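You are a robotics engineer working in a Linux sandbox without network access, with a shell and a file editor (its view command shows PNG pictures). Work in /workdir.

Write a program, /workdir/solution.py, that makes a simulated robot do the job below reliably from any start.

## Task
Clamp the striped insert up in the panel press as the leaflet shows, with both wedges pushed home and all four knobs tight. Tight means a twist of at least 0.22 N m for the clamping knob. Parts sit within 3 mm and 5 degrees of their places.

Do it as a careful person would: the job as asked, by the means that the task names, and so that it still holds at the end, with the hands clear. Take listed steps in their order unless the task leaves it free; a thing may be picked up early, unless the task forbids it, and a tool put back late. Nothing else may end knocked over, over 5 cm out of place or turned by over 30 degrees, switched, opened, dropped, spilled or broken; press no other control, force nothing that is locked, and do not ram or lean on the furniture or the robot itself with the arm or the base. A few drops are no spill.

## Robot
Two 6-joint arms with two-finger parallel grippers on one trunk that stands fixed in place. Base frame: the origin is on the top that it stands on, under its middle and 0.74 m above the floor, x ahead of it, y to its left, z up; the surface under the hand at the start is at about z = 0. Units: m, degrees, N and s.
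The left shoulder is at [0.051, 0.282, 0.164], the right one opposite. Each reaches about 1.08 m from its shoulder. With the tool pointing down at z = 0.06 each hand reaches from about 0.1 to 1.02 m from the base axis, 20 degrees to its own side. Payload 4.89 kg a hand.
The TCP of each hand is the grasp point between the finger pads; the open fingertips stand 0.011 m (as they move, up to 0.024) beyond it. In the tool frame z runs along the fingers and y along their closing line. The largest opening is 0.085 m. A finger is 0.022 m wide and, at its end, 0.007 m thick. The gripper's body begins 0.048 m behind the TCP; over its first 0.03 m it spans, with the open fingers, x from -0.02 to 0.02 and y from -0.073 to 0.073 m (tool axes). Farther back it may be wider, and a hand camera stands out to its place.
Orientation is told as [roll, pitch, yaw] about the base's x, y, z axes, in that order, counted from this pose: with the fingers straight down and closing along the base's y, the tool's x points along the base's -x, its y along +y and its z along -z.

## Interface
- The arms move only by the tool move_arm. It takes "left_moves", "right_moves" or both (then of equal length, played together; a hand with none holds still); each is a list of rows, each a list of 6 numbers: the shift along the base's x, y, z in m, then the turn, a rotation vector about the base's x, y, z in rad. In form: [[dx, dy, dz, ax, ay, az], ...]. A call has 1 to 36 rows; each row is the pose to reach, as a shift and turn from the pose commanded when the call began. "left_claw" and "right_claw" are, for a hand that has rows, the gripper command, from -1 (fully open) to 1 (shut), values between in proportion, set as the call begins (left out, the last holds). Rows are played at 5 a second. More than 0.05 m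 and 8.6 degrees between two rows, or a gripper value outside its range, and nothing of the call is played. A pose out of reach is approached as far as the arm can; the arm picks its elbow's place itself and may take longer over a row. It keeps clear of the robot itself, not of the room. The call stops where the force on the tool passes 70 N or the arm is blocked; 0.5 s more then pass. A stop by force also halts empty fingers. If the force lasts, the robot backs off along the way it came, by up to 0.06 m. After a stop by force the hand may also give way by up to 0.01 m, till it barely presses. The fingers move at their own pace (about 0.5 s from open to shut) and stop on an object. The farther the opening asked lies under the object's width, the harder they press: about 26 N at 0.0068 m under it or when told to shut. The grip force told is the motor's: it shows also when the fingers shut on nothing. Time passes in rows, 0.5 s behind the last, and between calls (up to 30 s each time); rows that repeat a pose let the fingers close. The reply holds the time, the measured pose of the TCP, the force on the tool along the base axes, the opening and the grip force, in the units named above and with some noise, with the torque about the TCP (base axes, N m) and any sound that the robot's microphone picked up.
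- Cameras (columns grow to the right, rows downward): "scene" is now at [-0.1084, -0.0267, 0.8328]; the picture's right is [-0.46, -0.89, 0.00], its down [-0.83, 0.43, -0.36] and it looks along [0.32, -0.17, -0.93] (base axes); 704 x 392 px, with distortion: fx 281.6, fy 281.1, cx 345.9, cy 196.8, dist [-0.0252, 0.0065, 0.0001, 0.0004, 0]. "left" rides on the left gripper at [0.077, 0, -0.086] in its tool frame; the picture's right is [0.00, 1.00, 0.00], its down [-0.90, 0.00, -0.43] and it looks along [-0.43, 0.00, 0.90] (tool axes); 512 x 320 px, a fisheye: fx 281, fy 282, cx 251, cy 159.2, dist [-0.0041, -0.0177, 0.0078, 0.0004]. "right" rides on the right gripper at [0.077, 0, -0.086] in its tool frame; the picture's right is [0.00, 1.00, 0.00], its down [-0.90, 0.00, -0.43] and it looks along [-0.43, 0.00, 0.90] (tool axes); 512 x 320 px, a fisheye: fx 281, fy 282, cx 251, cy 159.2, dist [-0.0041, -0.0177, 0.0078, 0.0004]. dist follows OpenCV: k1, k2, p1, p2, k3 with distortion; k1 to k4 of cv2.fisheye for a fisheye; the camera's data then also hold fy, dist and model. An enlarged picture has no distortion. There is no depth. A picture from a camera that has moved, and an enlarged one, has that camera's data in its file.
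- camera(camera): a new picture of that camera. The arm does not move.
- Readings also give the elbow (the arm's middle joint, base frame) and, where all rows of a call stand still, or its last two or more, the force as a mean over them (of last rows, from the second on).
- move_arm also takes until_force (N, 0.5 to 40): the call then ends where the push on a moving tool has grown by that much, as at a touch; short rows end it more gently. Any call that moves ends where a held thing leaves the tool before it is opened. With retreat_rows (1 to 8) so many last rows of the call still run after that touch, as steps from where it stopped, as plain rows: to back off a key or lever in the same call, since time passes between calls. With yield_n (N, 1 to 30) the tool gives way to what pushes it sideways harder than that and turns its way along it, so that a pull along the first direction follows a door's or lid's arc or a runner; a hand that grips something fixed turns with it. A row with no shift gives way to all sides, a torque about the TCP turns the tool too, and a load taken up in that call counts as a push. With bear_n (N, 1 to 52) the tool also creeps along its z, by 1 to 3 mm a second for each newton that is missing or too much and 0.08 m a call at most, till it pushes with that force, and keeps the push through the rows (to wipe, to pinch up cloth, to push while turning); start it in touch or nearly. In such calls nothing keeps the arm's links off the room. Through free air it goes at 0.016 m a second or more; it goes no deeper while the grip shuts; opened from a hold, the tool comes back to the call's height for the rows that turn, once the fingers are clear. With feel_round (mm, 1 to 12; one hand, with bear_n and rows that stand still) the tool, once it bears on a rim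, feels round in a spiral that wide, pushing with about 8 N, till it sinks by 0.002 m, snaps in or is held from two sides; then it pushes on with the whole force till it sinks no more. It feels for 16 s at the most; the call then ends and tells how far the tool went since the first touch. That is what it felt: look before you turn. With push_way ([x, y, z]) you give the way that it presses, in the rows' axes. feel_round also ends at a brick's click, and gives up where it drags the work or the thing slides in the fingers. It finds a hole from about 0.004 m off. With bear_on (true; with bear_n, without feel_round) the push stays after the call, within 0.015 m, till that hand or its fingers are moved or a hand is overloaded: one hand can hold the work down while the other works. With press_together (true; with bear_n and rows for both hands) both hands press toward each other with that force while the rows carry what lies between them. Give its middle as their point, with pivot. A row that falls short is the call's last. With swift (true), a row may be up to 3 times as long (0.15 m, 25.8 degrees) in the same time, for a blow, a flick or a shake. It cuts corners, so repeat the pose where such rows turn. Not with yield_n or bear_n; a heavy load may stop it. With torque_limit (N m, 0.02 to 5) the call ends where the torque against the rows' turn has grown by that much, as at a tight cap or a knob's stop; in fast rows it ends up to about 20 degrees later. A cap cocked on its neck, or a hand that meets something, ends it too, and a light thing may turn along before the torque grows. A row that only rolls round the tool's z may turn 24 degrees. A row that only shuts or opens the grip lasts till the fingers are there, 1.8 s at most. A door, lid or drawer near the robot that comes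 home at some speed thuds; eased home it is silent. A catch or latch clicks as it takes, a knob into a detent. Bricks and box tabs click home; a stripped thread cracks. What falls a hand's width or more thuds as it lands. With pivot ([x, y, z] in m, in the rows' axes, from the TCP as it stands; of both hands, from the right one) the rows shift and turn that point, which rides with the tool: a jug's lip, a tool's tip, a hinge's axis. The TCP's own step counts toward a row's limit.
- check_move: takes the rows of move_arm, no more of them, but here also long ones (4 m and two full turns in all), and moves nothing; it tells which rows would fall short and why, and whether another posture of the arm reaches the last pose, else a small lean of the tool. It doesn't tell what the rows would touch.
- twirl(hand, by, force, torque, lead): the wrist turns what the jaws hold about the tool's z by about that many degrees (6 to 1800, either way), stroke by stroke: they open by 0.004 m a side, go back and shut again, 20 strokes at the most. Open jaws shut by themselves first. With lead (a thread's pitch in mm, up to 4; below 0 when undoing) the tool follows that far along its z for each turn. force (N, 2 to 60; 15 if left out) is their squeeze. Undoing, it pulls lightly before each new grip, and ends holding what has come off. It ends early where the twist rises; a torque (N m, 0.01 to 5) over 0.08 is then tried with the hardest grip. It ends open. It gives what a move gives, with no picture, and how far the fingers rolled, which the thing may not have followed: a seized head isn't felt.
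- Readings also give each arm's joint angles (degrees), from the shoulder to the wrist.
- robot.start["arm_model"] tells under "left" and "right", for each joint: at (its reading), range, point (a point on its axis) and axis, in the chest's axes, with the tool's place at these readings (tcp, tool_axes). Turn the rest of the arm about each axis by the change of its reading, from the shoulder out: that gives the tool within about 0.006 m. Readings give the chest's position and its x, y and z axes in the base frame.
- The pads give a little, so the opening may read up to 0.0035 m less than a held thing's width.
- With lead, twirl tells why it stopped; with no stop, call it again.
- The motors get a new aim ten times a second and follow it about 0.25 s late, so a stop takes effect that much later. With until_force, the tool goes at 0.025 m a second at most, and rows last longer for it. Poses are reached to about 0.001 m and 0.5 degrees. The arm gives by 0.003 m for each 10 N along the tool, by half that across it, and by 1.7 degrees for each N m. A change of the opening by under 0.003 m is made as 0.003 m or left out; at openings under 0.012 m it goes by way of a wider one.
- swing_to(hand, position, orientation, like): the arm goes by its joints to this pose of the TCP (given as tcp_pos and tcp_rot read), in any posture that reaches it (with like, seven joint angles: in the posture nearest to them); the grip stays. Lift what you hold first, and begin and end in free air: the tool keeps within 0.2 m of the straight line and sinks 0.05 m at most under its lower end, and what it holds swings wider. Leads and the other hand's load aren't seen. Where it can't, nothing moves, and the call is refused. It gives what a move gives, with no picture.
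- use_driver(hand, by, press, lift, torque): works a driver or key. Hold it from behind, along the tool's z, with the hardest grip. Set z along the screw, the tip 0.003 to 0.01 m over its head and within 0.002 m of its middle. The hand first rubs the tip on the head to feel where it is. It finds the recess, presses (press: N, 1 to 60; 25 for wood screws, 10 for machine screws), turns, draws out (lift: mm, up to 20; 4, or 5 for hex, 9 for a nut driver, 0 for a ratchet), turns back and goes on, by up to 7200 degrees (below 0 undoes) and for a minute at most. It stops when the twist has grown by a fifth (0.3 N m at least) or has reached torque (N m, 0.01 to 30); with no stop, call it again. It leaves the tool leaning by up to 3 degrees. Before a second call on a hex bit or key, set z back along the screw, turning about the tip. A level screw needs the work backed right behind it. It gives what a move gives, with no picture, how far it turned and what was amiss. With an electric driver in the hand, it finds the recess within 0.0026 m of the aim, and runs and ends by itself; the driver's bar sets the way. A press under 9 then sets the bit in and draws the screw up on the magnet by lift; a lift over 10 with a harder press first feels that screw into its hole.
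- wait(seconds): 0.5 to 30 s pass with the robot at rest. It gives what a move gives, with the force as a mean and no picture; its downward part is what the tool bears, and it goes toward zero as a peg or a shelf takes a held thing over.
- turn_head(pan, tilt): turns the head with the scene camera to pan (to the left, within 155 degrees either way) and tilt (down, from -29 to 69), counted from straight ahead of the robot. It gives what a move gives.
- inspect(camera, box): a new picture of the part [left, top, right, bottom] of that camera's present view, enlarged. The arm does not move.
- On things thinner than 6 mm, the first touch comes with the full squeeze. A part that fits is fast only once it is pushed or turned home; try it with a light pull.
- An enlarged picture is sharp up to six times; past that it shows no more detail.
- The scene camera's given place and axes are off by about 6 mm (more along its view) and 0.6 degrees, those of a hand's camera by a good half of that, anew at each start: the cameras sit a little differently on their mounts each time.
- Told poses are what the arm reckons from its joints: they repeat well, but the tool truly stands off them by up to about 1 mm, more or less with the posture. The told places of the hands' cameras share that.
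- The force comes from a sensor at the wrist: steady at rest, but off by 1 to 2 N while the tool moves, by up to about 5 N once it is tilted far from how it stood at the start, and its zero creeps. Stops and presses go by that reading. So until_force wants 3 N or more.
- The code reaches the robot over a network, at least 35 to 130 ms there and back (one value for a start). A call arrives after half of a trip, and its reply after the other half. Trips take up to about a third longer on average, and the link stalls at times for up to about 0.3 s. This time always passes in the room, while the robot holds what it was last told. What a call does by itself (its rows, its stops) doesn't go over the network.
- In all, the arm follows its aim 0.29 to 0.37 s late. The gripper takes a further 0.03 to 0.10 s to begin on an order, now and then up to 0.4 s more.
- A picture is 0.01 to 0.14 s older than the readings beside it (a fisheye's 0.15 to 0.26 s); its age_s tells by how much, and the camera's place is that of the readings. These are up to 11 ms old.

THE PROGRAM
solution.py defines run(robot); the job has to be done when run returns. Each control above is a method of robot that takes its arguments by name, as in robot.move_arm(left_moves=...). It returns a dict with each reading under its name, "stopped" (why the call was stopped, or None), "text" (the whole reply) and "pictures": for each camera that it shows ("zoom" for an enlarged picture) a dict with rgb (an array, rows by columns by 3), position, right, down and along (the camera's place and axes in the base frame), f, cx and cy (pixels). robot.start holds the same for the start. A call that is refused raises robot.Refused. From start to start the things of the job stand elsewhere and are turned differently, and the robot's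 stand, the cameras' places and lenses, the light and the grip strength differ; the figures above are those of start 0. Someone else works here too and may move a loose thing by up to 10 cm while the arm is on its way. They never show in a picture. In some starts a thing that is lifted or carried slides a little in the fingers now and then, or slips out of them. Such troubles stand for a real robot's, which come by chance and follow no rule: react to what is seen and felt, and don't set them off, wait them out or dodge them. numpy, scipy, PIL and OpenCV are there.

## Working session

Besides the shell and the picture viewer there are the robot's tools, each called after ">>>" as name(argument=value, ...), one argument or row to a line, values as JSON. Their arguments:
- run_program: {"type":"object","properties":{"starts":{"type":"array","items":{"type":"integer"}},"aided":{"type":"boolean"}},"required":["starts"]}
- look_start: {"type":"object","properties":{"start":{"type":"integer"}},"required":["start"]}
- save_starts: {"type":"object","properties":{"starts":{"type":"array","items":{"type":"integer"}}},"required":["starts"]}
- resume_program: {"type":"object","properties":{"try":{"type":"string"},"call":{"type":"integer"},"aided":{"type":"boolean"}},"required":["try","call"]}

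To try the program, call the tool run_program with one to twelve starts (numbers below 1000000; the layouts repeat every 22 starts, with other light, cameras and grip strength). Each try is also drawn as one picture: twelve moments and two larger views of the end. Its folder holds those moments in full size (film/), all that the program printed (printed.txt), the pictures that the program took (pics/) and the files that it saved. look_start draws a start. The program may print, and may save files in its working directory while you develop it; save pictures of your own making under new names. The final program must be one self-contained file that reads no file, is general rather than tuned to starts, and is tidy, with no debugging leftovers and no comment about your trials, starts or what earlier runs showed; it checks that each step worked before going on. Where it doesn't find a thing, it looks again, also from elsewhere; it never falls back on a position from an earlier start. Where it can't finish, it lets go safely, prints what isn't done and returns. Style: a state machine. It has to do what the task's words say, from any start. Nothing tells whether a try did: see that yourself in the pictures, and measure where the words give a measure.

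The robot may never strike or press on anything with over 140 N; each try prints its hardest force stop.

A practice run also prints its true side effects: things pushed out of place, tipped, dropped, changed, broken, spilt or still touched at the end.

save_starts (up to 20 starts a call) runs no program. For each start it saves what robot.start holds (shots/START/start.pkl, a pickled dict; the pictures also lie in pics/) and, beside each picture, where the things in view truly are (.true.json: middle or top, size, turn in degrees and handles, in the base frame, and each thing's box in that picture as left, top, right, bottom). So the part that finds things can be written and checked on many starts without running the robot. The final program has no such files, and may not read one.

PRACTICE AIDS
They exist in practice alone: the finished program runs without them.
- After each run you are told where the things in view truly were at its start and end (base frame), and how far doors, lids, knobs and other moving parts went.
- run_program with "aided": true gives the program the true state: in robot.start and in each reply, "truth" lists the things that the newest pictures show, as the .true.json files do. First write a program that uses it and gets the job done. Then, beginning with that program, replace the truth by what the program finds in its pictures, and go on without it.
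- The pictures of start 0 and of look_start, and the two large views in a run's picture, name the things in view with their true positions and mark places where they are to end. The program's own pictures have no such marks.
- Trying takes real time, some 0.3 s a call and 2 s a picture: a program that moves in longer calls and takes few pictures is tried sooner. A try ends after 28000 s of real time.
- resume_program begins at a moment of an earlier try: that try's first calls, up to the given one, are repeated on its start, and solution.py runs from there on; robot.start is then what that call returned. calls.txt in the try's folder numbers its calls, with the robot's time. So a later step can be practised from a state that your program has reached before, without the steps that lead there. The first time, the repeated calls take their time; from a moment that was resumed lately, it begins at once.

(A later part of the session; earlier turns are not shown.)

```bash
cd /workdir && cat src/0_head.py src/1_shapes.py src/2_arm.py
```

```text
"""Load the panel press as its leaflet shows and clamp it up."""
import copy
import itertools
import math
from dataclasses import dataclass, field

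import cv2
import numpy as np
from scipy import ndimage
from scipy.spatial.distance import cdist
from scipy.spatial.transform import Rotation

HANDS = ("left", "right")


class Trouble(Exception):
    """A step did not go as it should."""


def wrap(angle, period=360.0):
    return (angle + period / 2) % period - period / 2


def turn_z(yaw):
    c, s = math.cos(math.radians(yaw)), math.sin(math.radians(yaw))
    return np.array([[c, -s, 0.0], [s, c, 0.0], [0.0, 0.0, 1.0]])


def to_world(frame, points):
    """Points of a level frame (x, y, yaw), 2-D or 3-D, in the base frame."""
    points = np.asarray(points, float)
    n = points.shape[-1]
    return points @ turn_z(frame[2])[:n, :n].T + np.array([frame[0], frame[1], 0.0])[:n]


def to_local(frame, points):
    points = np.asarray(points, float)
    n = points.shape[-1]
    return (points - np.array([frame[0], frame[1], 0.0])[:n]) @ turn_z(frame[2])[:n, :n]


def compose(frame, inner):
    """A level frame that is given within another one, in the base frame."""
    return np.array([*to_world(frame, inner[:2]), frame[2] + inner[2]])


def relative(frame, other):
    """A level frame as seen from another one."""
    return np.array([*to_local(frame, other[:2]), wrap(other[2] - frame[2])])


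def inverse(frame):
    return relative(frame, np.zeros(3))


def level(pose):
    """The level frame of a pose (x, y, z, yaw)."""
    return np.array([pose[0], pose[1], pose[3]])


def pose_at(frame, z):
    return np.array([frame[0], frame[1], z, frame[2]])


def posed(state, points):
    """Points of a body at x, y, z, yaw, pitch and roll."""
    turn = Rotation.from_euler("ZYX", state[3:6], degrees=True).as_matrix()
    return points @ turn.T + state[:3]


# ---------------------------------------------------------------- shapes

def box(x0, x1, y0, y1):
    return np.array([(x0, y0), (x1, y0), (x1, y1), (x0, y1)], float)


def ring(radius, count, centre=(0.0, 0.0)):
    angles = np.arange(count) * 2 * np.pi / count
    return np.column_stack([np.cos(angles), np.sin(angles)]) * np.reshape(radius, (-1, 1)) + centre


def mirrored(outline):
    return (outline * [1, -1])[::-1]


def along_outline(outline, spacing):
    """Points on a counter-clockwise outline, and the outward normal at each."""
    points, normals = [], []
    for a, b in zip(outline, np.roll(outline, -1, axis=0)):
        length = np.linalg.norm(b - a)
        count = max(1, round(length / spacing))
        points.append(a + np.outer((np.arange(count) + 0.5) / count, b - a))
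        normals.append(np.tile([(b - a)[1] / length, (a - b)[0] / length], (count, 1)))
    return np.vstack(points), np.vstack(normals)


@dataclass
class Prism:
    """An upright convex body."""
    outline: np.ndarray
    foot: float
    top: float

    def placed(self, frame, lift=0.0):
        return Prism(to_world(frame, self.outline), self.foot + lift, self.top + lift)

    def faces(self):
        """The outward normals of its faces, and how far out each lies."""
        edges = np.roll(self.outline, -1, axis=0) - self.outline
        normals = np.column_stack([edges[:, 1], -edges[:, 0], 0 * edges[:, 0]])
        normals /= np.linalg.norm(normals, axis=1)[:, None]
        offsets = np.r_[(normals[:, :2] * self.outline).sum(1), self.top, -self.foot]
        return np.vstack([normals, [0, 0, 1], [0, 0, -1]]), offsets

    def depth(self, points):
        """How far within it the deepest of the points is; below 0 if all are outside."""
        normals, offsets = self.faces()
        return (offsets - points @ normals.T).min(1).max()

    def hides(self, eye, points, margin=0.001):
        """Which of the points it covers, seen from the eye."""
        normals, offsets = self.faces()
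        rate = (points - eye) @ normals.T
        rate[abs(rate) < 1e-9] = 1e-9
        share = (offsets + margin - normals @ eye) / rate
        enter = np.where(rate < 0, share, 0).max(1)
        return enter < np.minimum(np.where(rate > 0, share, 1).min(1), 1)

    def roof(self):
        """Points on its top: close together on the rim, farther apart within."""
        middle = self.outline.mean(0)
        rim = along_outline(self.outline, 0.002)[0]
        count = math.ceil(np.linalg.norm(rim - middle, axis=1).min() / 0.007)
        rings = [middle + (rim[::3] - middle) * share for share in np.arange(count) / count]
        return np.insert(np.vstack([self.outline, rim, *rings]), 2, self.top, axis=1)


class Edges:
    """Points on the edges of a model, with level normals that point out of the material.

    A solid edge is a mere crease where both of its faces show. A plain model has one colour throughout.
    The screen is a body of the model that may hide its other edges.
    """

    def __init__(self, plain=True, screen=None):
        self.plain, self.screen = plain, screen
        self.points, self.normals = np.zeros((0, 3)), np.zeros((0, 3))
        self.lower, self.solid = np.zeros(0, bool), np.zeros(0, bool)

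    def add(self, outline, top, foot=None, spacing=0.005):
        points, normals = along_outline(outline, spacing)
        for z, lower in ((top, False), (foot, True)):
            if z is not None:
                self.points = np.vstack([self.points, np.insert(points, 2, z, axis=1)])
                self.normals = np.vstack([self.normals, np.insert(normals, 2, 0.0, axis=1)])
                self.lower = np.r_[self.lower, np.full(len(points), lower)]
                self.solid = np.r_[self.solid, np.full(len(points), None not in (top, foot))]
        return self

    def keep(self, which):
        self.points, self.normals = self.points[which], self.normals[which]
        self.lower, self.solid = self.lower[which], self.solid[which]


@dataclass(eq=False)
class Kind:
    """A kind of part. Its frame lies in the middle of its underside, x along its length."""
    name: str
    count: int
    outline: np.ndarray
    height: float
    tint: tuple = None
    period: float = 180.0
    edges: Edges = field(default_factory=Edges)

    @property
    def round(self):
        return self.tint is None

    @property
    def waist(self):
        """The height of its middle; of a knob, that of its head's."""
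        return self.height - 0.006 if self is KNOB else self.height / 2

    @property
    def length(self):
        return float(np.ptp(self.outline[:, 0]))

    @property
    def width(self):
        return float(np.ptp(self.outline[:, 1]))


def wooden(name, count, outline, height, tint, period=180.0):
    """tint: log ratios of red to green, green to blue and green to the bench's green."""
    spacing = 0.002 if period == 360 else 0.003
    return Kind(name, count, outline, height, tint, period, Edges().add(outline, height, 0.0, spacing))


MAPLE = wooden("maple stave", 2, box(-0.085, 0.085, -0.017, 0.017), 0.014, (0.14, 0.23, 0.72))
PADAUK = wooden("padauk stave", 1, box(-0.085, 0.085, -0.017, 0.017), 0.014, (0.78, 0.25, -0.20))
WALNUT = wooden("walnut strip", 2, box(-0.085, 0.085, -0.007, 0.007), 0.014, (0.31, 0.20, -0.19))
BAR = wooden("pressure bar", 1, box(-0.085, 0.085, -0.010, 0.010), 0.012, (-0.42, -0.34, 0.14))
CAUL = wooden("caul", 2, box(-0.119, 0.119, -0.012, 0.012), 0.020, (0.28, 0.49, 0.55))
WEDGE = wooden("wedge", 2, np.array([(-0.035, -0.005), (0.035, -0.01), (0.035, 0.01), (-0.035, 0.005)]),
               0.012, (0.29, 0.51, 0.48), period=360.0)
WASHER = Kind("washer", 4, ring(0.012, 40), 0.003, period=1.0)
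KNOB = Kind("knob", 4, ring(0.018, 12), 0.024, period=60.0)
KINDS = (MAPLE, PADAUK, WALNUT, BAR, CAUL, WEDGE, WASHER, KNOB)

STUD_X, STUD_Y, STUD_TOP = 0.104, 0.060, 0.0685
PLATE_TOP, FENCE_TOP, FENCE_X = 0.024, 0.035, 0.078
RAIL_TOP = 0.011
STAR = ring(0.0168 + 0.0015 * np.cos(np.arange(48) * np.pi / 4), 48)

for _x in (-STUD_X, STUD_X):
    CAUL.edges.add(ring(0.005, 16, (_x, 0.0))[::-1], CAUL.height)
WASHER.edges.add(ring(0.01208, 40), WASHER.height).add(ring(0.00425, 24)[::-1], WASHER.height)
KNOB.edges.add(STAR, KNOB.height).add(ring(0.005, 48)[::-1], KNOB.height)
WHOLE_KNOB = Edges(plain=False, screen=Prism(ring(0.016, 12), 0.012, KNOB.height))
WHOLE_KNOB.add(STAR, KNOB.height, 0.012).add(ring(0.005, 24)[::-1], KNOB.height)
WHOLE_KNOB.add(ring(0.0085, 24), 0.012, 0.0).add(ring(0.004, 16)[::-1], None, 0.0)

# The press. Its frame lies on the bench amid the four studs, x towards the back fence.
PLATE = box(-0.122, 0.124, -0.114, 0.114)
SIDE_FENCE = box(-0.066, 0.092, 0.086, 0.097)
BLOCK = np.array([(-0.118, 0.041), (-0.0837, 0.041), (-0.091, 0.092), (-0.118, 0.092)])
STUDS = [(x, y) for x in (STUD_X, -STUD_X) for y in (STUD_Y, -STUD_Y)]
PRESS_BODY = [Prism(PLATE, 0.0, PLATE_TOP),
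              Prism(box(FENCE_X, 0.092, -0.097, 0.097), PLATE_TOP, FENCE_TOP),
              *(Prism(o, PLATE_TOP, FENCE_TOP) for o in (SIDE_FENCE, mirrored(SIDE_FENCE))),
              *(Prism(o, PLATE_TOP, 0.036) for o in (BLOCK, mirrored(BLOCK))),
              *(Prism(ring(0.0042, 8, stud), PLATE_TOP, STUD_TOP) for stud in STUDS)]
PRESS_EDGES = Edges(plain=False).add(PLATE, PLATE_TOP).add(
    np.array([(-0.066, -0.097), (0.092, -0.097), (0.092, 0.097), (-0.066, 0.097),
              (-0.066, 0.086), (FENCE_X, 0.086), (FENCE_X, -0.086), (-0.066, -0.086)]),
    FENCE_TOP, PLATE_TOP, 0.004)
for _outline in (BLOCK, mirrored(BLOCK)):
    PRESS_EDGES.add(_outline, 0.036, PLATE_TOP, 0.003)
for _stud in STUDS:
    PRESS_EDGES.add(ring(0.0031, 12, _stud), STUD_TOP)

# The leaflet: an A3 card that leans back from its foot.
LEAFLET_WIDTH = 0.42
LEAFLET_SHADE = Prism(box(0.0, 0.6, -LEAFLET_WIDTH / 2, LEAFLET_WIDTH / 2), 0.0, 0.03)
LEAFLET_POINTS = np.array([(0.16 * share, y, 0.25 * share) for share in np.linspace(0, 1, 50)
                           for y in np.linspace(-LEAFLET_WIDTH / 2, LEAFLET_WIDTH / 2, 60)])

# The robot's camera post: its round foot, its bracket and its column.
POST = [Prism(ring(0.052, 12), 0.0, 0.02), Prism(box(-0.12, 0.073, -0.027, 0.027), 0.068, 0.107),
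        Prism(box(-0.15, 0.038, -0.025, 0.025), 0.0, 0.6)]

# The wall and the window's sill and frame on it, counted from the bench's back edge behind the press.
WALL = [Prism(box(0.0, 0.01, -0.9, 0.9), 0.0, 1.0), Prism(box(-0.068, 0.0, 0.21, 0.9), 0.17, 0.225),
        Prism(box(-0.04, -0.03, 0.21, 0.9), 0.2, 1.0)]


@dataclass(eq=False)
class Part:
    """A part: the level frame (x, y, yaw) and the height of the middle of its underside, and its pitch and roll."""
    kind: Kind
    frame: np.ndarray
    z: float = 0.0
    score: float = 0.0
    tilt: tuple = (0.0, 0.0)

    @property
    def body(self):
        kind = self.kind
        outline = ring(kind.length / 2, 12) if kind.round else kind.outline
        if not any(self.tilt):
            return Prism(outline, 0.0, kind.height).placed(self.frame, self.z)
        layers = [(outline, kind.height), (outline, 0.0)]
        if kind is KNOB:
            layers[1:] = [(outline, 0.012), (outline / 2, 0.0)]
        corners = posed(self.state, np.vstack([np.insert(layer, 2, z, axis=1) for layer, z in layers]))
        hull = cv2.convexHull(np.rint(1e4 * corners[:, :2]).astype(np.int32))[:, 0] / 1e4
        return Prism(hull, corners[:, 2].min(), corners[:, 2].max())

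    @property
    def state(self):
        return np.array([self.frame[0], self.frame[1], self.z, self.frame[2], *self.tilt])

    @property
    def middle(self):
        return posed(self.state, np.array([0.0, 0.0, self.kind.waist]))

    @property
    def up(self):
        """The way its top faces."""
        return (self.middle - self.state[:3]) / self.kind.waist

    @property
    def tumbled(self):
        """Whether it would not come to rest on its underside."""
        return self.up[2] < (0.85 if self.kind is KNOB else 0.7)

    @property
    def edges(self):
        return WHOLE_KNOB if self.kind is KNOB and self.tumbled else self.kind.edges

    @property
    def astray(self):
        """Whether it lies on something other than the bench or the rail."""
        return any(self.tilt) or self.z > RAIL_TOP + 0.001

    def placed(self, frame, lift=0.0):
        return Part(self.kind, compose(frame, self.frame), self.z + lift, self.score, self.tilt)

    def turned(self, yaw, pitch, roll):
        """The same part turned about its middle to these angles."""
        x, y, z = self.middle - posed(np.array([0, 0, 0, yaw, pitch, roll]), np.array([0.0, 0.0, self.kind.waist]))
        return Part(self.kind, np.array([x, y, yaw]), z, self.score, (pitch, roll))

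    def span(self, x):
        """The width that fingers meet at this place along it."""
        if self.tumbled and not self.kind.round:
            return self.kind.height
        return 0.015 + (x + 0.008) / 7 if self.kind is WEDGE else self.kind.width

    def fits(self, width):
        """Whether fingers that are shut on it may stand this far apart."""
        kind = self.kind
        narrowest, widest = (0.011, 0.021) if kind is WEDGE else (kind.width, kind.width)
        if any(self.tilt) and kind is not WASHER:
            narrowest = min(narrowest, kind.height)
        return narrowest - 0.0035 < width < widest + 0.002

    def distance(self, point):
        return float(np.hypot(self.frame[0] - point[0], self.frame[1] - point[1]))


# ---------------------------------------------------------------- the arms

TOOL_DOWN = np.diag([-1.0, 1.0, -1.0])
FULL_OPENING = 0.085
ROLL_LIMIT = 168.0
WRIST_OFFSET = 0.134
LEAN_RATE = math.radians(4.0)


def tip_length(opening):
    """How far the fingertips stand beyond the TCP at this opening."""
    return math.sqrt(0.0575 ** 2 - (opening / 2 - 0.0057) ** 2) - 0.033


def hand_boxes(opening):
    """The hand in its level frame as boxes: x from, x to, |y| from, |y| to, underside over the TCP."""
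    half, tip = opening / 2, -tip_length(opening)
    return np.array([(-0.011, 0.011, half, half + 0.007, tip),
                     (-0.011, 0.011, half, half + 0.013, tip + 0.007),
                     (-0.0195, 0.0195, half, half + 0.019, tip + 0.030),
                     (-0.0195, 0.0195, half, half + 0.032, tip + 0.040),
                     (-0.020, 0.020, 0.0, 0.060 + 0.3 * half, 0.048),
                     (-0.103, 0.056, 0.0, 0.020, 0.066),
                     (-0.041, 0.041, 0.0, 0.043, 0.078)])


class Arm:
    """One arm. A pose is (x, y, z, yaw); the fingers point straight down but for the lean, a rotation vector."""
    lean = np.zeros(3)

    def __init__(self, robot, hand):
        self.robot, self.hand = robot, hand
        self.side = 1.0 if hand == "left" else -1.0
        start = robot.start
        self.base = (np.array(start["chest position"])
                     + np.array(start["arm_model"][hand]["point"][0]))[:2]
        self.reply = start
        self.parked = False
        self.resync()
        self.lens = picture = start["pictures"][hand]
        self.eye = (picture["position"] - self.position) @ self.axes
        self.eye_axes = np.array([picture[name] for name in ("right", "down", "along")]) @ self.axes
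        self.mount = np.zeros(6)
        self.press = None

    def read(self, name):
        return self.reply[f"{self.hand}_{name}"]

    @property
    def position(self):
        return np.array(self.read("tcp_pos"), float)

    @property
    def axes(self):
        return Rotation.from_euler("xyz", self.read("tcp_rot"), degrees=True).as_matrix() @ TOOL_DOWN

    @property
    def tilt(self):
        """The lean as it is measured."""
        x, y, z = -self.axes[:, 2]
        return np.array([-y, x, 0.0]) * math.atan2(math.hypot(x, y), z) / max(math.hypot(x, y), 1e-9)

    @property
    def pose(self):
        upright = Rotation.from_rotvec(-self.tilt).as_matrix() @ self.axes @ TOOL_DOWN
        return self.unwound([*self.position, math.degrees(math.atan2(upright[1, 0], upright[0, 0]))])

    @property
    def width(self):
        return self.read("width")

    @property
    def force(self):
        return np.array(self.read("wrist_force"), float)

    def resync(self):
        """Take the measured pose for the commanded one."""
        self.aim, self.aim_tilt = self.pose, self.tilt

    def settle(self):
        """In free air: make up for what the commanded pose has strayed from the measured one."""
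        if np.linalg.norm(self.position - self.aim[:3]) > 0.001 or np.linalg.norm(self.tilt - self.lean) > 0.009:
            self.resync()

    def heading(self, point):
        """The way the arm faces, and how far it stretches, with the TCP over this point."""
        dx, dy = point[0] - self.base[0], point[1] - self.base[1]
        reach = math.sqrt(max(dx * dx + dy * dy - WRIST_OFFSET ** 2, 1e-6))
        angle = math.degrees(math.atan2(dy, dx) + self.side * math.atan2(WRIST_OFFSET, reach))
        return wrap(angle), reach

    def ceiling(self, point):
        """How high the TCP can rise over this point."""
        return math.sqrt(max(0.8 ** 2 - (self.heading(point)[1] - 0.1) ** 2, 0.0)) - 0.078

    def point_at(self, heading, reach):
        return to_world((*self.base, heading), [reach, -self.side * WRIST_OFFSET])

    def unwound(self, pose):
        """The same pose with the yaw that the wrist can come to without passing its stop."""
        heading = self.heading(pose)[0]
        return np.array([pose[0], pose[1], pose[2], heading + wrap(pose[3] - heading)])

    def roll(self, pose):
        return wrap(pose[3] - self.heading(pose)[0])

    def clear_of_itself(self, pose, boxes):
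        """Whether these boxes of the hand and its load stay ahead of the arm's own shoulder."""
        corners = np.array([(x, sign * row[3]) for row in boxes for x in row[:2] for sign in (1, -1)])
        heading, reach = self.heading(pose)
        return reach + to_world((0, 0, pose[3] - heading), corners)[:, 0].min() > 0.07

    def arc(self, start, end, count=24):
        """Poses from start to end that go round the arm's own base."""
        a, b = (np.array([*self.heading(p), p[2], self.roll(p)]) for p in (start, end))
        path = []
        for share in np.arange(1, count + 1) / count:
            heading, reach, z, roll = a + share * (b - a)
            path.append(np.array([*self.point_at(heading, reach), z, heading + roll]))
        return path

    def tilt_in(self, row):
        """The tilt that is asked in this row of a call, on the way to the lean."""
        change = self.lean - self.aim_tilt
        return self.aim_tilt + change * min(1.0, row * LEAN_RATE / max(np.linalg.norm(change), 1e-9))

    def rows(self, path):
        rows = []
        for row, pose in enumerate(path, 1):
            turn = np.array([0.0, 0.0, math.radians(pose[3] - self.aim[3])])
            if abs(turn[2]) < 3.0:
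                lean, roll, upright = Rotation.from_rotvec([self.tilt_in(row), turn, -self.aim_tilt])
                turn = (lean * roll * upright).as_rotvec()
            rows.append([float(v) for v in (*(np.asarray(pose[:3]) - self.aim[:3]), *turn)])
        return rows

    def spaced(self, path, step):
        """The path in even rows. step limits a row's length: one for all, or one for each leg."""
        path = np.array([self.aim, *path], float)
        moves = abs(np.diff(path, axis=0))
        length = np.linalg.norm(moves[:, :3], axis=1) + 0.0015 * moves[:, 3]
        along = np.r_[0.0, np.cumsum(np.maximum(length / step, moves[:, 3] / 7.5) + 1e-9)]
        marks = np.linspace(0, along[-1], max(1, math.ceil(along[-1] - 1e-6)) + 1)[1:]
        return list(np.column_stack([np.interp(marks, along, column) for column in path.T]))

    def shortfall(self, path):
        """Why the arm could not follow this path, or None."""
        path = [*path[:-2][::max(1, math.ceil(len(path) / 30))], *path[-2:]]
        reply = self.robot.check_move(**{f"{self.hand}_moves": self.rows(path)})
        return reply.get(f"{self.hand} hand would fall short")

    def send(self, path, opening=None, **options):
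        """One call of move_arm. True if it ran to its end."""
        if opening is not None:
            options[f"{self.hand}_claw"] = float(np.clip(1 - 2 * opening / FULL_OPENING, -1, 1))
        self.reply = self.robot.move_arm(**{f"{self.hand}_moves": self.rows(path)}, **options)
        self.aim, self.aim_tilt = np.array(path[-1], float), self.tilt_in(len(path))
        done = not self.reply["stopped"] and np.linalg.norm(self.position - self.aim[:3]) < 0.012
        if not done or "bear_n" in options:
            self.resync()
        return done

    def follow(self, path, step=0.045, hold=0, **options):
        path = self.spaced(path, step)
        path += [path[-1]] * hold
        while path:
            count = 1
            while count < min(36, len(path)) and abs(path[count][3] - self.aim[3]) < 165:
                count += 1
            if not self.send(path[:count], **options):
                return False
            path = path[count:]
        return True

    def line(self, pose, **options):
        return self.follow([self.unwound(pose)], **options)

    def lean_to(self, lean):
        """Lean the hand about its TCP."""
        self.lean = lean
        path = [self.aim] * (2 + math.ceil(np.linalg.norm(lean - self.aim_tilt) / LEAN_RATE))
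        if not self.send(path) or np.linalg.norm(self.tilt - lean) > 0.05:
            self.lean = self.tilt
            raise Trouble("the hand can't lean as it should")

    def screw(self, angle, rate, lead=0.0, **options):
        """Roll clockwise by this angle, rate degrees a row, sinking by the lead for each turn."""
        count = math.ceil(abs(angle) / rate)
        change = np.array([0.0, 0.0, -lead / 360, -1.0]) * angle / count
        return self.send([self.aim + change * (row + 1) for row in range(count)], **options)

    def wait(self, seconds=0.5):
        self.reply = self.robot.wait(seconds=seconds)

    def raised(self, heading, reach):
        """A pose high over everything; the heading is counted outward."""
        return np.array([*self.point_at(self.side * heading, reach), 0.38, self.side * heading])

    def look(self, points):
        """An enlarged picture from the hand's camera that takes in these points."""
        local = ((points - self.position) @ self.axes - self.eye) @ self.eye_axes.T
        off = np.hypot(local[:, 0], local[:, 1]) + 1e-9
        pixels = self.lens["f"] * local[:, :2] * (np.arctan2(off, local[:, 2]) / off)[:, None]
        pixels += self.lens["cx"], self.lens["cy"]
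        size = np.array(self.lens["rgb"].shape[1::-1])
        low, high = np.clip(pixels.min(0), 0, size - 80), np.clip(pixels.max(0), 0, size)
        corners = [int(v) for v in (*low, *np.maximum(high, low + 80))]
        picture = self.robot.inspect(camera=self.hand, box=corners)["pictures"]["zoom"]
        fingers = [Prism(flip(box(*row[:4])), row[4], 0.078).placed(level(self.pose), self.position[2])
                   for row in hand_boxes(self.width)[:5] for flip in (np.array, mirrored)]
        axes = np.array([picture[name] for name in ("right", "down", "along")])
        eye = self.position + self.eye @ self.eye_axes.T @ axes
        return View({**picture, "position": eye}, self.mount, fingers)
```

```bash
cd /workdir && cat src/3_vision.py
```

```text
# ---------------------------------------------------------------- pictures

class View:
    """An enlarged picture. mount (shift in m, turn in degrees) corrects the camera's told place."""

    def __init__(self, picture, mount=np.zeros(6), cover=()):
        self.rgb = np.asarray(picture["rgb"], np.float32)
        self.told_eye = np.array(picture["position"], float)
        self.told_axes = np.array([picture[name] for name in ("right", "down", "along")], float)
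        self.focus = picture["f"]
        self.middle = np.array([picture["cx"], picture["cy"]], float)
        self.size = np.array(self.rgb.shape[1::-1])
        self.mount = np.array(mount, float)
        self.cover = list(cover)
        self.logs = np.log(cv2.GaussianBlur(self.rgb, (0, 0), 0.7) + 20)

    @property
    def eye(self):
        return self.told_eye + self.mount[:3] @ self.told_axes

    def within(self, frame, z=0.0, cover=()):
        """The same view told in a level frame at this height, with more things that cover."""
        view = copy.copy(self)
        view.told_eye = to_local(frame, self.told_eye) - [0, 0, z]
        view.told_axes = self.told_axes @ turn_z(frame[2])
        view.cover = [prism.placed(inverse(frame), -z) for prism in (*self.cover, *cover)]
        return view

    def project(self, points, mount=None):
        mount = self.mount if mount is None else mount
        local = (points - self.told_eye) @ self.told_axes.T - mount[:3]
        local = local @ Rotation.from_rotvec(mount[3:], degrees=True).as_matrix().T
        return self.middle + self.focus * local[..., :2] / np.maximum(local[..., 2:], 1e-3)

    def shows(self, points, cover=(), border=4):
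        pixels = self.project(points)
        seen = ((pixels > border) & (pixels < self.size - 1 - border)).all(-1)
        for prism in (*self.cover, *cover):
            seen[seen] = ~prism.hides(self.eye, points[seen])
        return seen

    def sample(self, image, pixels):
        pixels = np.clip(pixels, -9, 2000).astype(np.float32)
        return cv2.remap(image, pixels[..., 0], pixels[..., 1], cv2.INTER_LINEAR,
                         borderMode=cv2.BORDER_REPLICATE)


class EdgeProbe:
    """Colour steps across a model's edges in one view, and how they move with the unknowns."""

    def __init__(self, view, edges, state, spread, cover, least_reach):
        turn = Rotation.from_euler("ZYX", state[3:6], degrees=True).as_matrix()
        points, eye = posed(state, edges.points), (view.eye - state[:3]) @ turn
        sight = (eye - edges.points) / np.linalg.norm(eye - edges.points, axis=1)[:, None]
        face_shows = (sight[:, 2] > 0) != edges.lower
        side_shows = ((sight * edges.normals).sum(1) > 0.012) & edges.solid
        keep = view.shows(points, cover) & (face_shows | side_shows)
        if edges.screen:
            keep &= ~edges.screen.hides(eye, edges.points, -0.0007)
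        model, normals = edges.points[keep], edges.normals[keep] @ turn.T
        self.count, self.crease = len(model), (face_shows & side_shows)[keep]
        self.end = np.rint(0.55 * edges.normals[keep, 0])
        if not self.count:
            return
        pixels = view.project(points[keep], state[6:])
        tangent = view.project(points[keep] + 1e-4 * np.cross(turn[:, 2], normals), state[6:]) - pixels
        tangent /= np.linalg.norm(tangent, axis=1)[:, None]
        across = tangent[:, ::-1] * [-1, 1] * np.copysign(1.0, sight[keep, 2:])
        self.rates = np.zeros((self.count, 12))
        for k in np.flatnonzero(spread):
            moved = state + 1e-5 * np.eye(12)[k]
            self.rates[:, k] = ((view.project(posed(moved, model), moved[6:]) - pixels) * across).sum(1) / 1e-5
        reach = min(90.0, least_reach + 1.5 * np.linalg.norm(self.rates * spread, axis=1).max())
        self.half = math.ceil(2 * reach)
        offsets = np.arange(-self.half, self.half + 1) / 2
        line = pixels[:, None] + offsets[:, None] * across[:, None]
        profile = sum(view.sample(view.logs, line + t * tangent[:, None]) for t in (-1.5, 0, 1.5)) / 3
        self.steps = np.linalg.norm(ndimage.gaussian_filter1d(profile, 1.6, axis=1, order=1), axis=2) * 2
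        self.fitting = 1.0
        if edges.plain:
            within = view.project(points[keep] - 0.003 * normals, state[6:])
            colour = np.median(view.sample(view.logs, within[None])[0], axis=0)
            off = view.sample(view.logs, line - 2.5 * across[:, None]) - colour
            light = off.mean(2)
            self.fitting = 1 / (1 + ((off - light[..., None]) ** 2).sum(2) / 0.09 ** 2 + (light / 0.8) ** 2)

    def merit(self, changes, blur):
        """How well each of these changes of the unknowns lays the edges on steps."""
        steps = ndimage.gaussian_filter1d(np.minimum(self.steps, 0.08) * self.fitting, max(2 * blur, 0.5), axis=1)
        index = np.clip(np.rint(2 * changes @ self.rates.T).astype(int) + self.half, 0, 2 * self.half)
        return steps[np.arange(self.count), index].sum(1)

    def nearest(self):
        """Offset to the step that goes with each point, and whether there is one."""
        steps = self.steps * np.sqrt(self.fitting)
        offsets = np.arange(1 - self.half, self.half) / 2
        peaks = (steps[:, 1:-1] >= steps[:, :-2]) & (steps[:, 1:-1] > steps[:, 2:])
        best = (peaks * steps[:, 1:-1] / (1 + (offsets / 1.5) ** 2)).argmax(1)
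        a, b, c = (steps[np.arange(self.count), best + k] for k in range(3))
        found = (b > 0.018) & (b >= a) & (b > c) & (~self.crease | (abs(offsets[best]) < 1.2))
        return offsets[best] + 0.25 * (a - c) / np.minimum(a - 2 * b + c, -1e-6) * found, found


@dataclass
class Fit:
    """support is the share of the count edge points in sight that were met; ends is that of the worse end."""
    state: np.ndarray
    mount: np.ndarray
    support: float
    ends: float
    count: int

    @property
    def frame(self):
        return self.state[[0, 1, 3]]

    def holds(self, support=0.6, count=30):
        return self.support >= support and self.count >= count

    def part(self, kind):
        """The part that was fitted; its score tells how much of it is there."""
        in_sight = min(1.0, 3.5 * self.count / len(kind.edges.points))
        score = (0.7 * self.support + 0.3 * self.ends) * in_sight
        return Part(kind, self.frame, self.state[2], score, tuple(self.state[4:]))


def fit_edges(views, edges, state, spread, cover=(), mount_spread=np.zeros(6), search=True):
    """Lay a model's edges on the pictures: a random search within the spread, then least squares."""
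    spread = np.r_[spread, mount_spread].astype(float)
    first = np.r_[state, views[0].mount].astype(float)
    state, free = first.copy(), spread > 0
    chance = np.random.default_rng(0)

    def probes(share, least_reach):
        made = (EdgeProbe(view, edges, state, spread * share, cover, least_reach) for view in views)
        return [probe for probe in made if probe.count]

    for share in (1.0, 0.6, 0.35, 0.2, 0.1) if search else ():
        changes = chance.normal(size=(2500, 12)) * spread * share
        changes[0] = 0
        found = probes(share, 4)
        if found:
            blur = np.median(np.linalg.norm(found[0].rates * spread * share, axis=1)) / 4
            state = state + changes[sum(probe.merit(changes, blur) for probe in found).argmax()]
    support, ends, count = 0.0, 0.0, 0
    for scale in (2.0, 1.5, 1.0, 0.7, 0.7):
        found = probes(1e-3, 2.5 + scale)
        if not found:
            break
        rates = np.vstack([probe.rates for probe in found])[:, free] * spread[free]
        offsets, valid = (np.concatenate(x) for x in zip(*(probe.nearest() for probe in found)))
        change, strayed = np.zeros(free.sum()), (state - first)[free] / spread[free]
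        for _ in range(4):
            weights = 0.5 * valid / (1 + ((offsets - rates @ change) / scale) ** 2) ** 2
            change = np.linalg.solve((rates.T * weights) @ rates + np.eye(len(change)),
                                     rates.T @ (weights * offsets) - strayed)
        state[free] += change * spread[free]
        met = valid & (abs(offsets - rates @ change) < 1.3)
        counted = met | ~np.concatenate([probe.crease for probe in found])
        end = np.concatenate([probe.end for probe in found]) * counted
        count = int(counted.sum())
        support = met.sum() / max(count, 1)
        ends = min((met[end == way].mean() for way in (1, -1) if (end == way).sum() > 2), default=0.5)
    return Fit(state[:6], state[6:], support, ends, count)


class Plan:
    """The bench from above, put together from views, on a grid that runs along the base's x and y."""

    def __init__(self, views, low, high, cell, z=0.013, cover=()):
        self.low, self.cell = np.array(low, float), cell
        axes = [np.arange(a, b, cell) for a, b in zip(low, high)]
        self.xy = np.stack(np.meshgrid(*axes, indexing="ij"), -1)
        points = np.insert(self.xy, 2, z, axis=2)
        shape = self.xy.shape[:2]
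        self.rgb, self.bench = np.ones((*shape, 3), np.float32), np.ones((*shape, 3), np.float32)
        best = np.zeros(shape)
        for view in views:
            pixels = view.project(points)
            seen = view.shows(points.reshape(-1, 3), cover, border=2).reshape(shape)
            if seen.sum() < 200:
                continue
            rgb = view.sample(cv2.GaussianBlur(view.rgb, (0, 0), 0.7), pixels) + 4
            depth = np.minimum(pixels, view.size - pixels).min(-1) * seen
            take = depth > best
            self.rgb[take], self.bench[take], best[take] = rgb[take], self.bench_colour(rgb[seen]), depth[take]
        self.known = best > 0

    @staticmethod
    def bench_colour(colours):
        """The commonest grey that is neither white nor black."""
        grey = colours[(colours.max(1) < 1.3 * colours.min(1)) & (colours[:, 1] > 45) & (colours[:, 1] < 235)]
        if len(grey) < 50:
            return np.median(colours, axis=0)
        shade = np.percentile(grey[:, 1], 25)
        return np.median(grey[abs(np.log(grey[:, 1] / shade)) < 0.25], axis=0)

    @staticmethod
    def tints(rgb):
        logs = np.log(rgb)
        return np.stack([logs[..., 0] - logs[..., 1], logs[..., 1] - logs[..., 2], logs[..., 1]], -1)

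    @property
    def tint(self):
        return self.tints(self.rgb) - self.tints(self.bench)

    @property
    def white(self):
        tint = self.tint
        return ((tint[..., 2] > 0.25) & (abs(tint[..., :2]).max(-1) < 0.17) & self.known).astype(np.float32)

    def match(self, values, layers, yaws):
        """The best score and level frame of a pattern that is painted in layers (outline, value)."""
        half = math.ceil(np.linalg.norm(layers[0][0], axis=1).max() / self.cell)
        best = (-np.inf, None)
        for yaw in yaws:
            pattern = np.zeros((2 * half + 1, 2 * half + 1), np.float32)
            for outline, value in layers:
                corners = to_world((0, 0, yaw), outline)[:, ::-1] / self.cell + half
                cv2.fillPoly(pattern, [np.rint(corners * 16).astype(np.int32)], value, shift=4)
            pattern[pattern != 0] -= pattern[pattern != 0].mean()
            score = cv2.filter2D(values, -1, 2 * pattern / abs(pattern).sum(), borderType=cv2.BORDER_CONSTANT)
            cell = np.unravel_index(score.argmax(), score.shape)
            if score[cell] > best[0]:
                best = (score[cell], np.array([*self.xy[cell], yaw]))
        return best

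    def likeness(self, tint):
        """From -0.5 to 0.5: how much each cell has this tint, in any light; 0 where unseen."""
        red_green, green_blue, green = tint
        seen, miss = self.tints(self.rgb), np.inf
        slack = np.array([0.04 + 0.17 * abs(red_green), 0.035 + 0.15 * abs(green_blue) + 0.04 * abs(red_green), 0.17])
        for light in (-0.3, -0.1, 0.12):
            gain = np.exp(np.array([green + red_green, green, green - green_blue]) + light)
            expected = self.tints(np.minimum(self.bench * gain.astype(np.float32), 259))
            miss = np.minimum(miss, (((seen - expected) / slack) ** 2).sum(-1))
        return ((1 / (1 + (miss / 5) ** 2) - 0.5) * self.known).astype(np.float32)

    def peaks(self, score, least, apart, count):
        """The cells of the highest scores, some way apart."""
        score, found = score.copy(), []
        while len(found) < count and score.max() > least:
            cell = np.unravel_index(score.argmax(), score.shape)
            found.append(cell)
            score[np.linalg.norm(self.xy - self.xy[cell], axis=-1) < apart] = -np.inf
        return found

    def rectangles(self, values, length, width, yaws):
        """For each cell: how well a rectangle there stands out from its four sides, and its yaw."""
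        rows, columns = values.shape
        side = int(np.hypot(rows, columns)) | 1
        long, wide, band = (max(1, round(v / self.cell)) | 1 for v in (length, width, 0.005))
        gap = round(0.002 / self.cell)
        best, best_yaw = np.full(values.shape, -1, np.float32), np.zeros(values.shape)
        for yaw in yaws:
            turn = cv2.getRotationMatrix2D(((columns - 1) / 2, (rows - 1) / 2), -yaw, 1)
            turn[:, 2] += (side - columns) / 2, (side - rows) / 2
            image = cv2.warpAffine(values, turn, (side, side))
            flank, end = cv2.blur(image, (band, long)), cv2.blur(image, (wide, band))
            out, ahead = (wide + band) // 2 + gap, (long + band) // 2 + gap
            flanks = [np.roll(flank, s * out, axis=1) for s in (1, -1)]
            ends = [np.roll(end, s * ahead, axis=0) for s in (1, -1)]
            inner = cv2.blur(image, (wide, long))
            score = inner - 0.5 * np.maximum(flanks[0] + flanks[1], ends[0] + ends[1])
            score = np.where(inner > 0, 0.7 * score + 0.6 * inner, -1)
            score = cv2.warpAffine(score, turn, (columns, rows), flags=cv2.WARP_INVERSE_MAP | cv2.INTER_LINEAR)
            better = score > best
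            best[better], best_yaw[better] = score[better], yaw
        return best, best_yaw

    def band_mean(self, values, inner, outer):
        half = math.ceil(outer / self.cell)
        radius = np.hypot(*np.mgrid[-half:half + 1, -half:half + 1]) * self.cell
        kernel = ((radius >= inner) & (radius <= outer)).astype(np.float32)
        return cv2.filter2D(values.astype(np.float32), -1, kernel / kernel.sum())

    def roundness(self, radius):
        """For each cell: the share of a circle round it on which the colour steps along the radius."""
        logs = cv2.GaussianBlur(np.log(self.rgb + 16), (0, 0), 0.7)
        slopes = [np.gradient(logs, axis=k) for k in (0, 1)]
        valid = ndimage.binary_erosion(self.known, iterations=2)
        total = np.zeros(self.known.shape, np.float32)
        for c, s in ring(1.0, 16):
            radial = np.linalg.norm(c * slopes[0] + s * slopes[1], axis=2)
            sideways = np.linalg.norm(c * slopes[1] - s * slopes[0], axis=2)
            step = (np.clip((radial - sideways) / 0.08, 0, 1) * valid).astype(np.float32)
            shift = np.float32([[1, 0, -s * radius / self.cell], [0, 1, -c * radius / self.cell]])
            total += cv2.warpAffine(step, shift, total.shape[::-1])
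        return total / 16

    def clutter(self, radius):
        """For each cell: how much more the grey changes within this radius than round about."""
        shade = cv2.GaussianBlur(np.log(self.rgb[..., 1] + 16), (0, 0), 0.7)
        grey = abs(self.tint[..., :2]).max(-1) < 0.15
        changes = np.clip(np.hypot(*np.gradient(shade)) / 0.05, 0, 1) ** 2 * grey
        changes *= ndimage.binary_erosion(self.known, iterations=2)
        return self.band_mean(changes, 0.0, radius) - self.band_mean(changes, radius + 0.005, radius + 0.012)


def sharpest(views, part):
    """The view that shows most of the part."""
    points = posed(part.state, part.kind.edges.points)
    return max(views, key=lambda view: view.shows(points).mean() + 1e-5 * view.focus)


def turns_of(part):
    """The states that a rough sight of the part leaves open."""
    turn = Rotation.from_euler("ZYX", part.state[3:], degrees=True)
    spins = [Rotation.from_euler("z", spin, degrees=True) for spin in {WEDGE: (0, 180), KNOB: (0, 20, -20)}.get(part.kind, (0,))]
    return [np.r_[part.state[:3], (turn * spin).as_euler("ZYX", degrees=True).round(6)] for spin in spins]


def refine(views, part, cover=(), slack=0.003):
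    """The part as its edges place it. One that lies level keeps its height and stays level."""
    turn = {WASHER: 0.0, KNOB: 12.0, WEDGE: 4.0}.get(part.kind, 1.5)
    lift, tilt = (slack / 2, 8.0 if part.kind.round else 2.0) if any(part.tilt) else (0.0, 0.0)
    fits = [fit_edges(views, part.edges, state, [slack, slack, lift, turn, tilt, tilt], cover) for state in turns_of(part)]
    return max(fits, key=lambda fit: fit.support).part(part.kind)


def guess_parts(views, kind, low, high, cover, z, ease=0.0):
    """Rough places at which the bench, seen from above, looks like a part of this kind."""
    if not kind.round:
        plan = Plan(views, low, high, 0.002, z + kind.height - 0.001, cover)
        width, step = (0.015, 10) if kind is WEDGE else (kind.width, 3)
        score, yaws = plan.rectangles(plan.likeness(kind.tint), kind.length, width, np.arange(0, 180, step))
        return [Part(kind, np.array([*plan.xy[cell], yaws[cell]]), z, score[cell])
                for cell in plan.peaks(score, 0.4 - ease, 0.015, kind.count + 5)]
    plan = Plan(views, low, high, 0.001, z + kind.height, cover)
    if kind is WASHER:
        score = 0.6 * plan.roundness(0.012) + 0.4 * plan.roundness(0.00425)
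    else:
        plain = (plan.tint[..., 2] < 0.15) & (abs(plan.tint[..., :2]).max(-1) < 0.13) & plan.known
        score = plan.roundness(0.005) * plan.band_mean(plain, 0.008, 0.014) ** 2
    return [Part(kind, np.array([*plan.xy[cell], 0.0]), z, score[cell])
            for cell in plan.peaks(score, 0.55 - ease, 0.02, kind.count + 2)]


def distinct(found, before=()):
    """The best of the findings that claim a spot, unless one from before has it."""
    parts = []
    for part in sorted(found, key=lambda p: -p.score):
        if not any(overlap(part, other) for other in (*before, *parts)):
            parts.append(part)
    return parts


def find_parts(views, kinds, low, high, cover, z=None):
    """The likely parts of these kinds that lie level between two corners of the bench."""
    parts = []
    for kind in kinds:
        found = []
        taken = [other.body for other in parts if other.kind is CAUL]
        for guess in guess_parts(views, kind, low, high, [*cover, *taken], RAIL_TOP * (kind is WASHER) if z is None else z):
            part = refine([sharpest(views, guess)], guess, cover)
            if part.score > (0.35 if kind is KNOB else 0.5) and part.distance(guess.frame) < 0.015:
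                part.score = (part.score + guess.score) / 2
                found.append(part)
        parts += distinct(found, parts)
    return parts


def guess_clutter(views, low, high, cover):
    """Rough places, at any height, at which a knob may lie any way up."""
    guesses = []
    for z in (0.014, 0.028, 0.042, 0.056, 0.074):
        plans = [Plan([view], low, high, 0.001, z, cover) for view in views]
        score = np.mean([plan.clutter(KNOB.length / 2) for plan in plans], axis=0)
        guesses += [Part(KNOB, np.array([*plans[0].xy[cell], 0.0]), z - KNOB.waist, score[cell])
                    for cell in plans[0].peaks(score, 0.28, 0.025, 3)]
    return distinct(guesses)[:4]


def tumbles_of(guess):
    """The ways in which a part may lie there other than on its underside."""
    ways = {KNOB: [(0, 180), *itertools.product(range(0, 360, 30), (53, 90))],
            WEDGE: itertools.product((0, 180), (60, -60, 90))}.get(guess.kind, [(0, 90)])
    return [guess.turned(guess.frame[2] + yaw, 0.0, roll) for yaw, roll in ways]


def fit_stray(views, guesses, cover):
    """The fits, free in height and tilt, that come of these guesses at one part; best first."""
    kind = guesses[0].kind
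    turn, pitch, roll = {WASHER: (12, 20, 20), KNOB: (12, 10, 10), WEDGE: (6, 10, 8)}.get(kind, (2, 6, 7))
    fits = [fit_edges(views, guess.edges, guess.state, [0.003, 0.003, 0.006, turn, pitch, roll], cover)
            for guess in guesses]
    found = [fit.part(kind) for fit in sorted(fits, key=lambda fit: -fit.support)[:4] if fit.support > 0.35]
    found = [fit_edges(views, part.edges, state, [0.002, 0.002, 0.003, turn / 2, pitch / 2, roll], cover).part(kind)
             for part in found for state in turns_of(part)]
    return sorted((part for part in found if part.score > 0.7 + 0.08 * part.tumbled), key=lambda part: -part.score)


def find_strays(views, kind, low, high, cover, possible):
    """The parts of this kind at any height and any way up that is possible, from views that are some way apart."""
    eye, found = views[0].eye, []

    def unexplained(guess):
        beyond = (eye + 1.3 * (guess.middle - eye))[None]
        return not any(part.score > 0.85 and part.body.hides(eye, beyond, 0.003)[0] for part in found)

    def try_out(guesses):
        found.extend([part for part in fit_stray(views, guesses, cover) if possible(part)][:1])

    guesses = [guess for z in (0.0, 0.012, PLATE_TOP, 0.038, 0.058)
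               for guess in guess_parts(views[:1], kind, low, high, cover, z, ease=0.2)]
    guesses.sort(key=lambda guess: -guess.score)
    for guess in filter(unexplained, guesses[:16]):
        try_out([guess.turned(state[3], 0.0, 0.0) for state in turns_of(guess)])
    if kind is not WASHER:
        for guess in filter(unexplained, guess_clutter(views, low, high, cover) if kind is KNOB else guesses[:6]):
            try_out(tumbles_of(guess))
    return found


def end_guesses(view, load):
    """Where along the hand the load may be, by the first step of colour on the way out to its near end."""
    kind, top = load.kind, load.z + load.kind.height
    along = np.arange(-0.016, -0.125, -0.0002)
    lanes = np.array([-0.009, -0.008, 0.008, 0.009]) if kind is CAUL else np.linspace(-0.002, 0.002, 4)
    lines = np.array([[(x, load.frame[1] + y, top) for x in along] for y in lanes])
    colours = view.sample(view.logs, view.project(lines)).mean(0)
    steps = np.flatnonzero(np.linalg.norm(colours[8:] - colours[:-8], axis=1) > 0.16)
    if not len(steps):
        return []
    upper = along[steps[0] + 7]
    lower = upper + max(0.0, upper - view.eye[0]) * kind.height / (view.eye[2] - top)
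    return [end + kind.length / 2 for end in {upper, lower}]


def fit_held(view, load, slack):
    """The part in the hand, from a view told in the hand's level frame; None if it doesn't show there.

    Of fits that are about as good the one that strays least is taken. An end that was measured
    before keeps its place unless it has clearly slid, since the fence's edge may lie right behind it.
    """
    kind, state = load.kind, load.state
    turn = {WASHER: 0.0, KNOB: 8.0, WEDGE: 3.0}.get(kind, 0.7)
    if kind.round or (kind is WEDGE and abs(wrap(state[3])) > 90):
        tries = [(state, [x, 0.0006, z, turn, pitch, 0])
                 for x, z, pitch in ((0.001, 0.0003, 0.0), (slack, 0.5 * slack, 0.0), (slack, 0.5 * slack, 8.0))]
    else:
        tries = [([x, *state[1:]], [0.0002, 0.0006, z, turn, pitch, 0])
                 for z, pitch in ((0.0007, 0.7), (0.003, 3.0)) for x in (state[0], *end_guesses(view, load))]
    fits = [fit_edges([view], kind.edges, start, spread) for start, spread in tries]
    most = max(fit.support * fit.count for fit in fits)
    fit = next(fit for fit in fits if fit.support * fit.count >= (0.9 if kind.round else 0.97) * most)
    if kind.length == BAR.length and load.score > 0 and abs(fit.state[0] - state[0]) < 0.001:
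        fit.state[0] = state[0]
    return fit.part(kind) if fit.holds(0.5 if kind.round else 0.7, 20) else None


def overlap(one, other):
    """Whether two findings claim much of the same spot."""
    a, b = (np.float32(1000 * part.body.outline) for part in (one, other))
    return cv2.intersectConvexConvex(a, b)[0] > 0.3 * min(cv2.contourArea(a), cv2.contourArea(b))


def find_press(views):
    """The fit of the press, found as a white plate with the fence and the blocks on it, or None."""
    plan = Plan(views, (-0.05, -0.45), (0.7, 0.45), 0.003, FENCE_TOP - 0.005)
    layers = [(PLATE * 1.15, -1.0), (PLATE, 1.0), *((prism.outline, -3.0) for prism in PRESS_BODY[1:6])]
    x, y, yaw = plan.match(plan.white, layers, range(-180, 180, 3))[1]
    fit = fit_edges(views, PRESS_EDGES, [x, y, 0, yaw, 0, 0], [0.004, 0.004, 0.007, 1.5, 0, 0])
    return fit if fit.holds(0.55, 200) else None


def find_leaflet(views, press):
    """The level frame in the middle of the leaflet's foot, x to its back, or None."""
    plan = Plan([view.within(press) for view in views], (0.13, -0.55), (0.42, 0.55), 0.003, 0.0)
    half = LEAFLET_WIDTH / 2
    layers = [(box(-0.008, 0.06, -half - 0.06, half + 0.06), -1.0), (box(0.0, 0.06, -half, half), 1.0)]
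    score, frame = plan.match(plan.white, layers, range(-30, 31, 2))
    foot = Edges(plain=False).add(box(0.0, 0.1, -half, half), 0.0)
    foot.keep(foot.normals[:, 0] < -0.5)
    frame = compose(press, frame)
    fit = fit_edges([view.within(frame) for view in views], foot, np.zeros(6), [0.003, 0, 0, 1.0, 0, 0])
    return compose(frame, fit.frame) if score > 0.45 else None


def find_back_edge(views, press):
    """How far behind the press the bench's wooden edge runs; a wall may rise from there."""
    plan = Plan([view.within(press) for view in views], (0.26, -0.6), (0.7, 0.6), 0.003, 0.0)
    wooden_share = (plan.tint[..., :2].sum(-1) > 0.3).mean(1)
    return plan.xy[wooden_share.argmax() if wooden_share.max() > 0.3 else -1, 0, 0]
```

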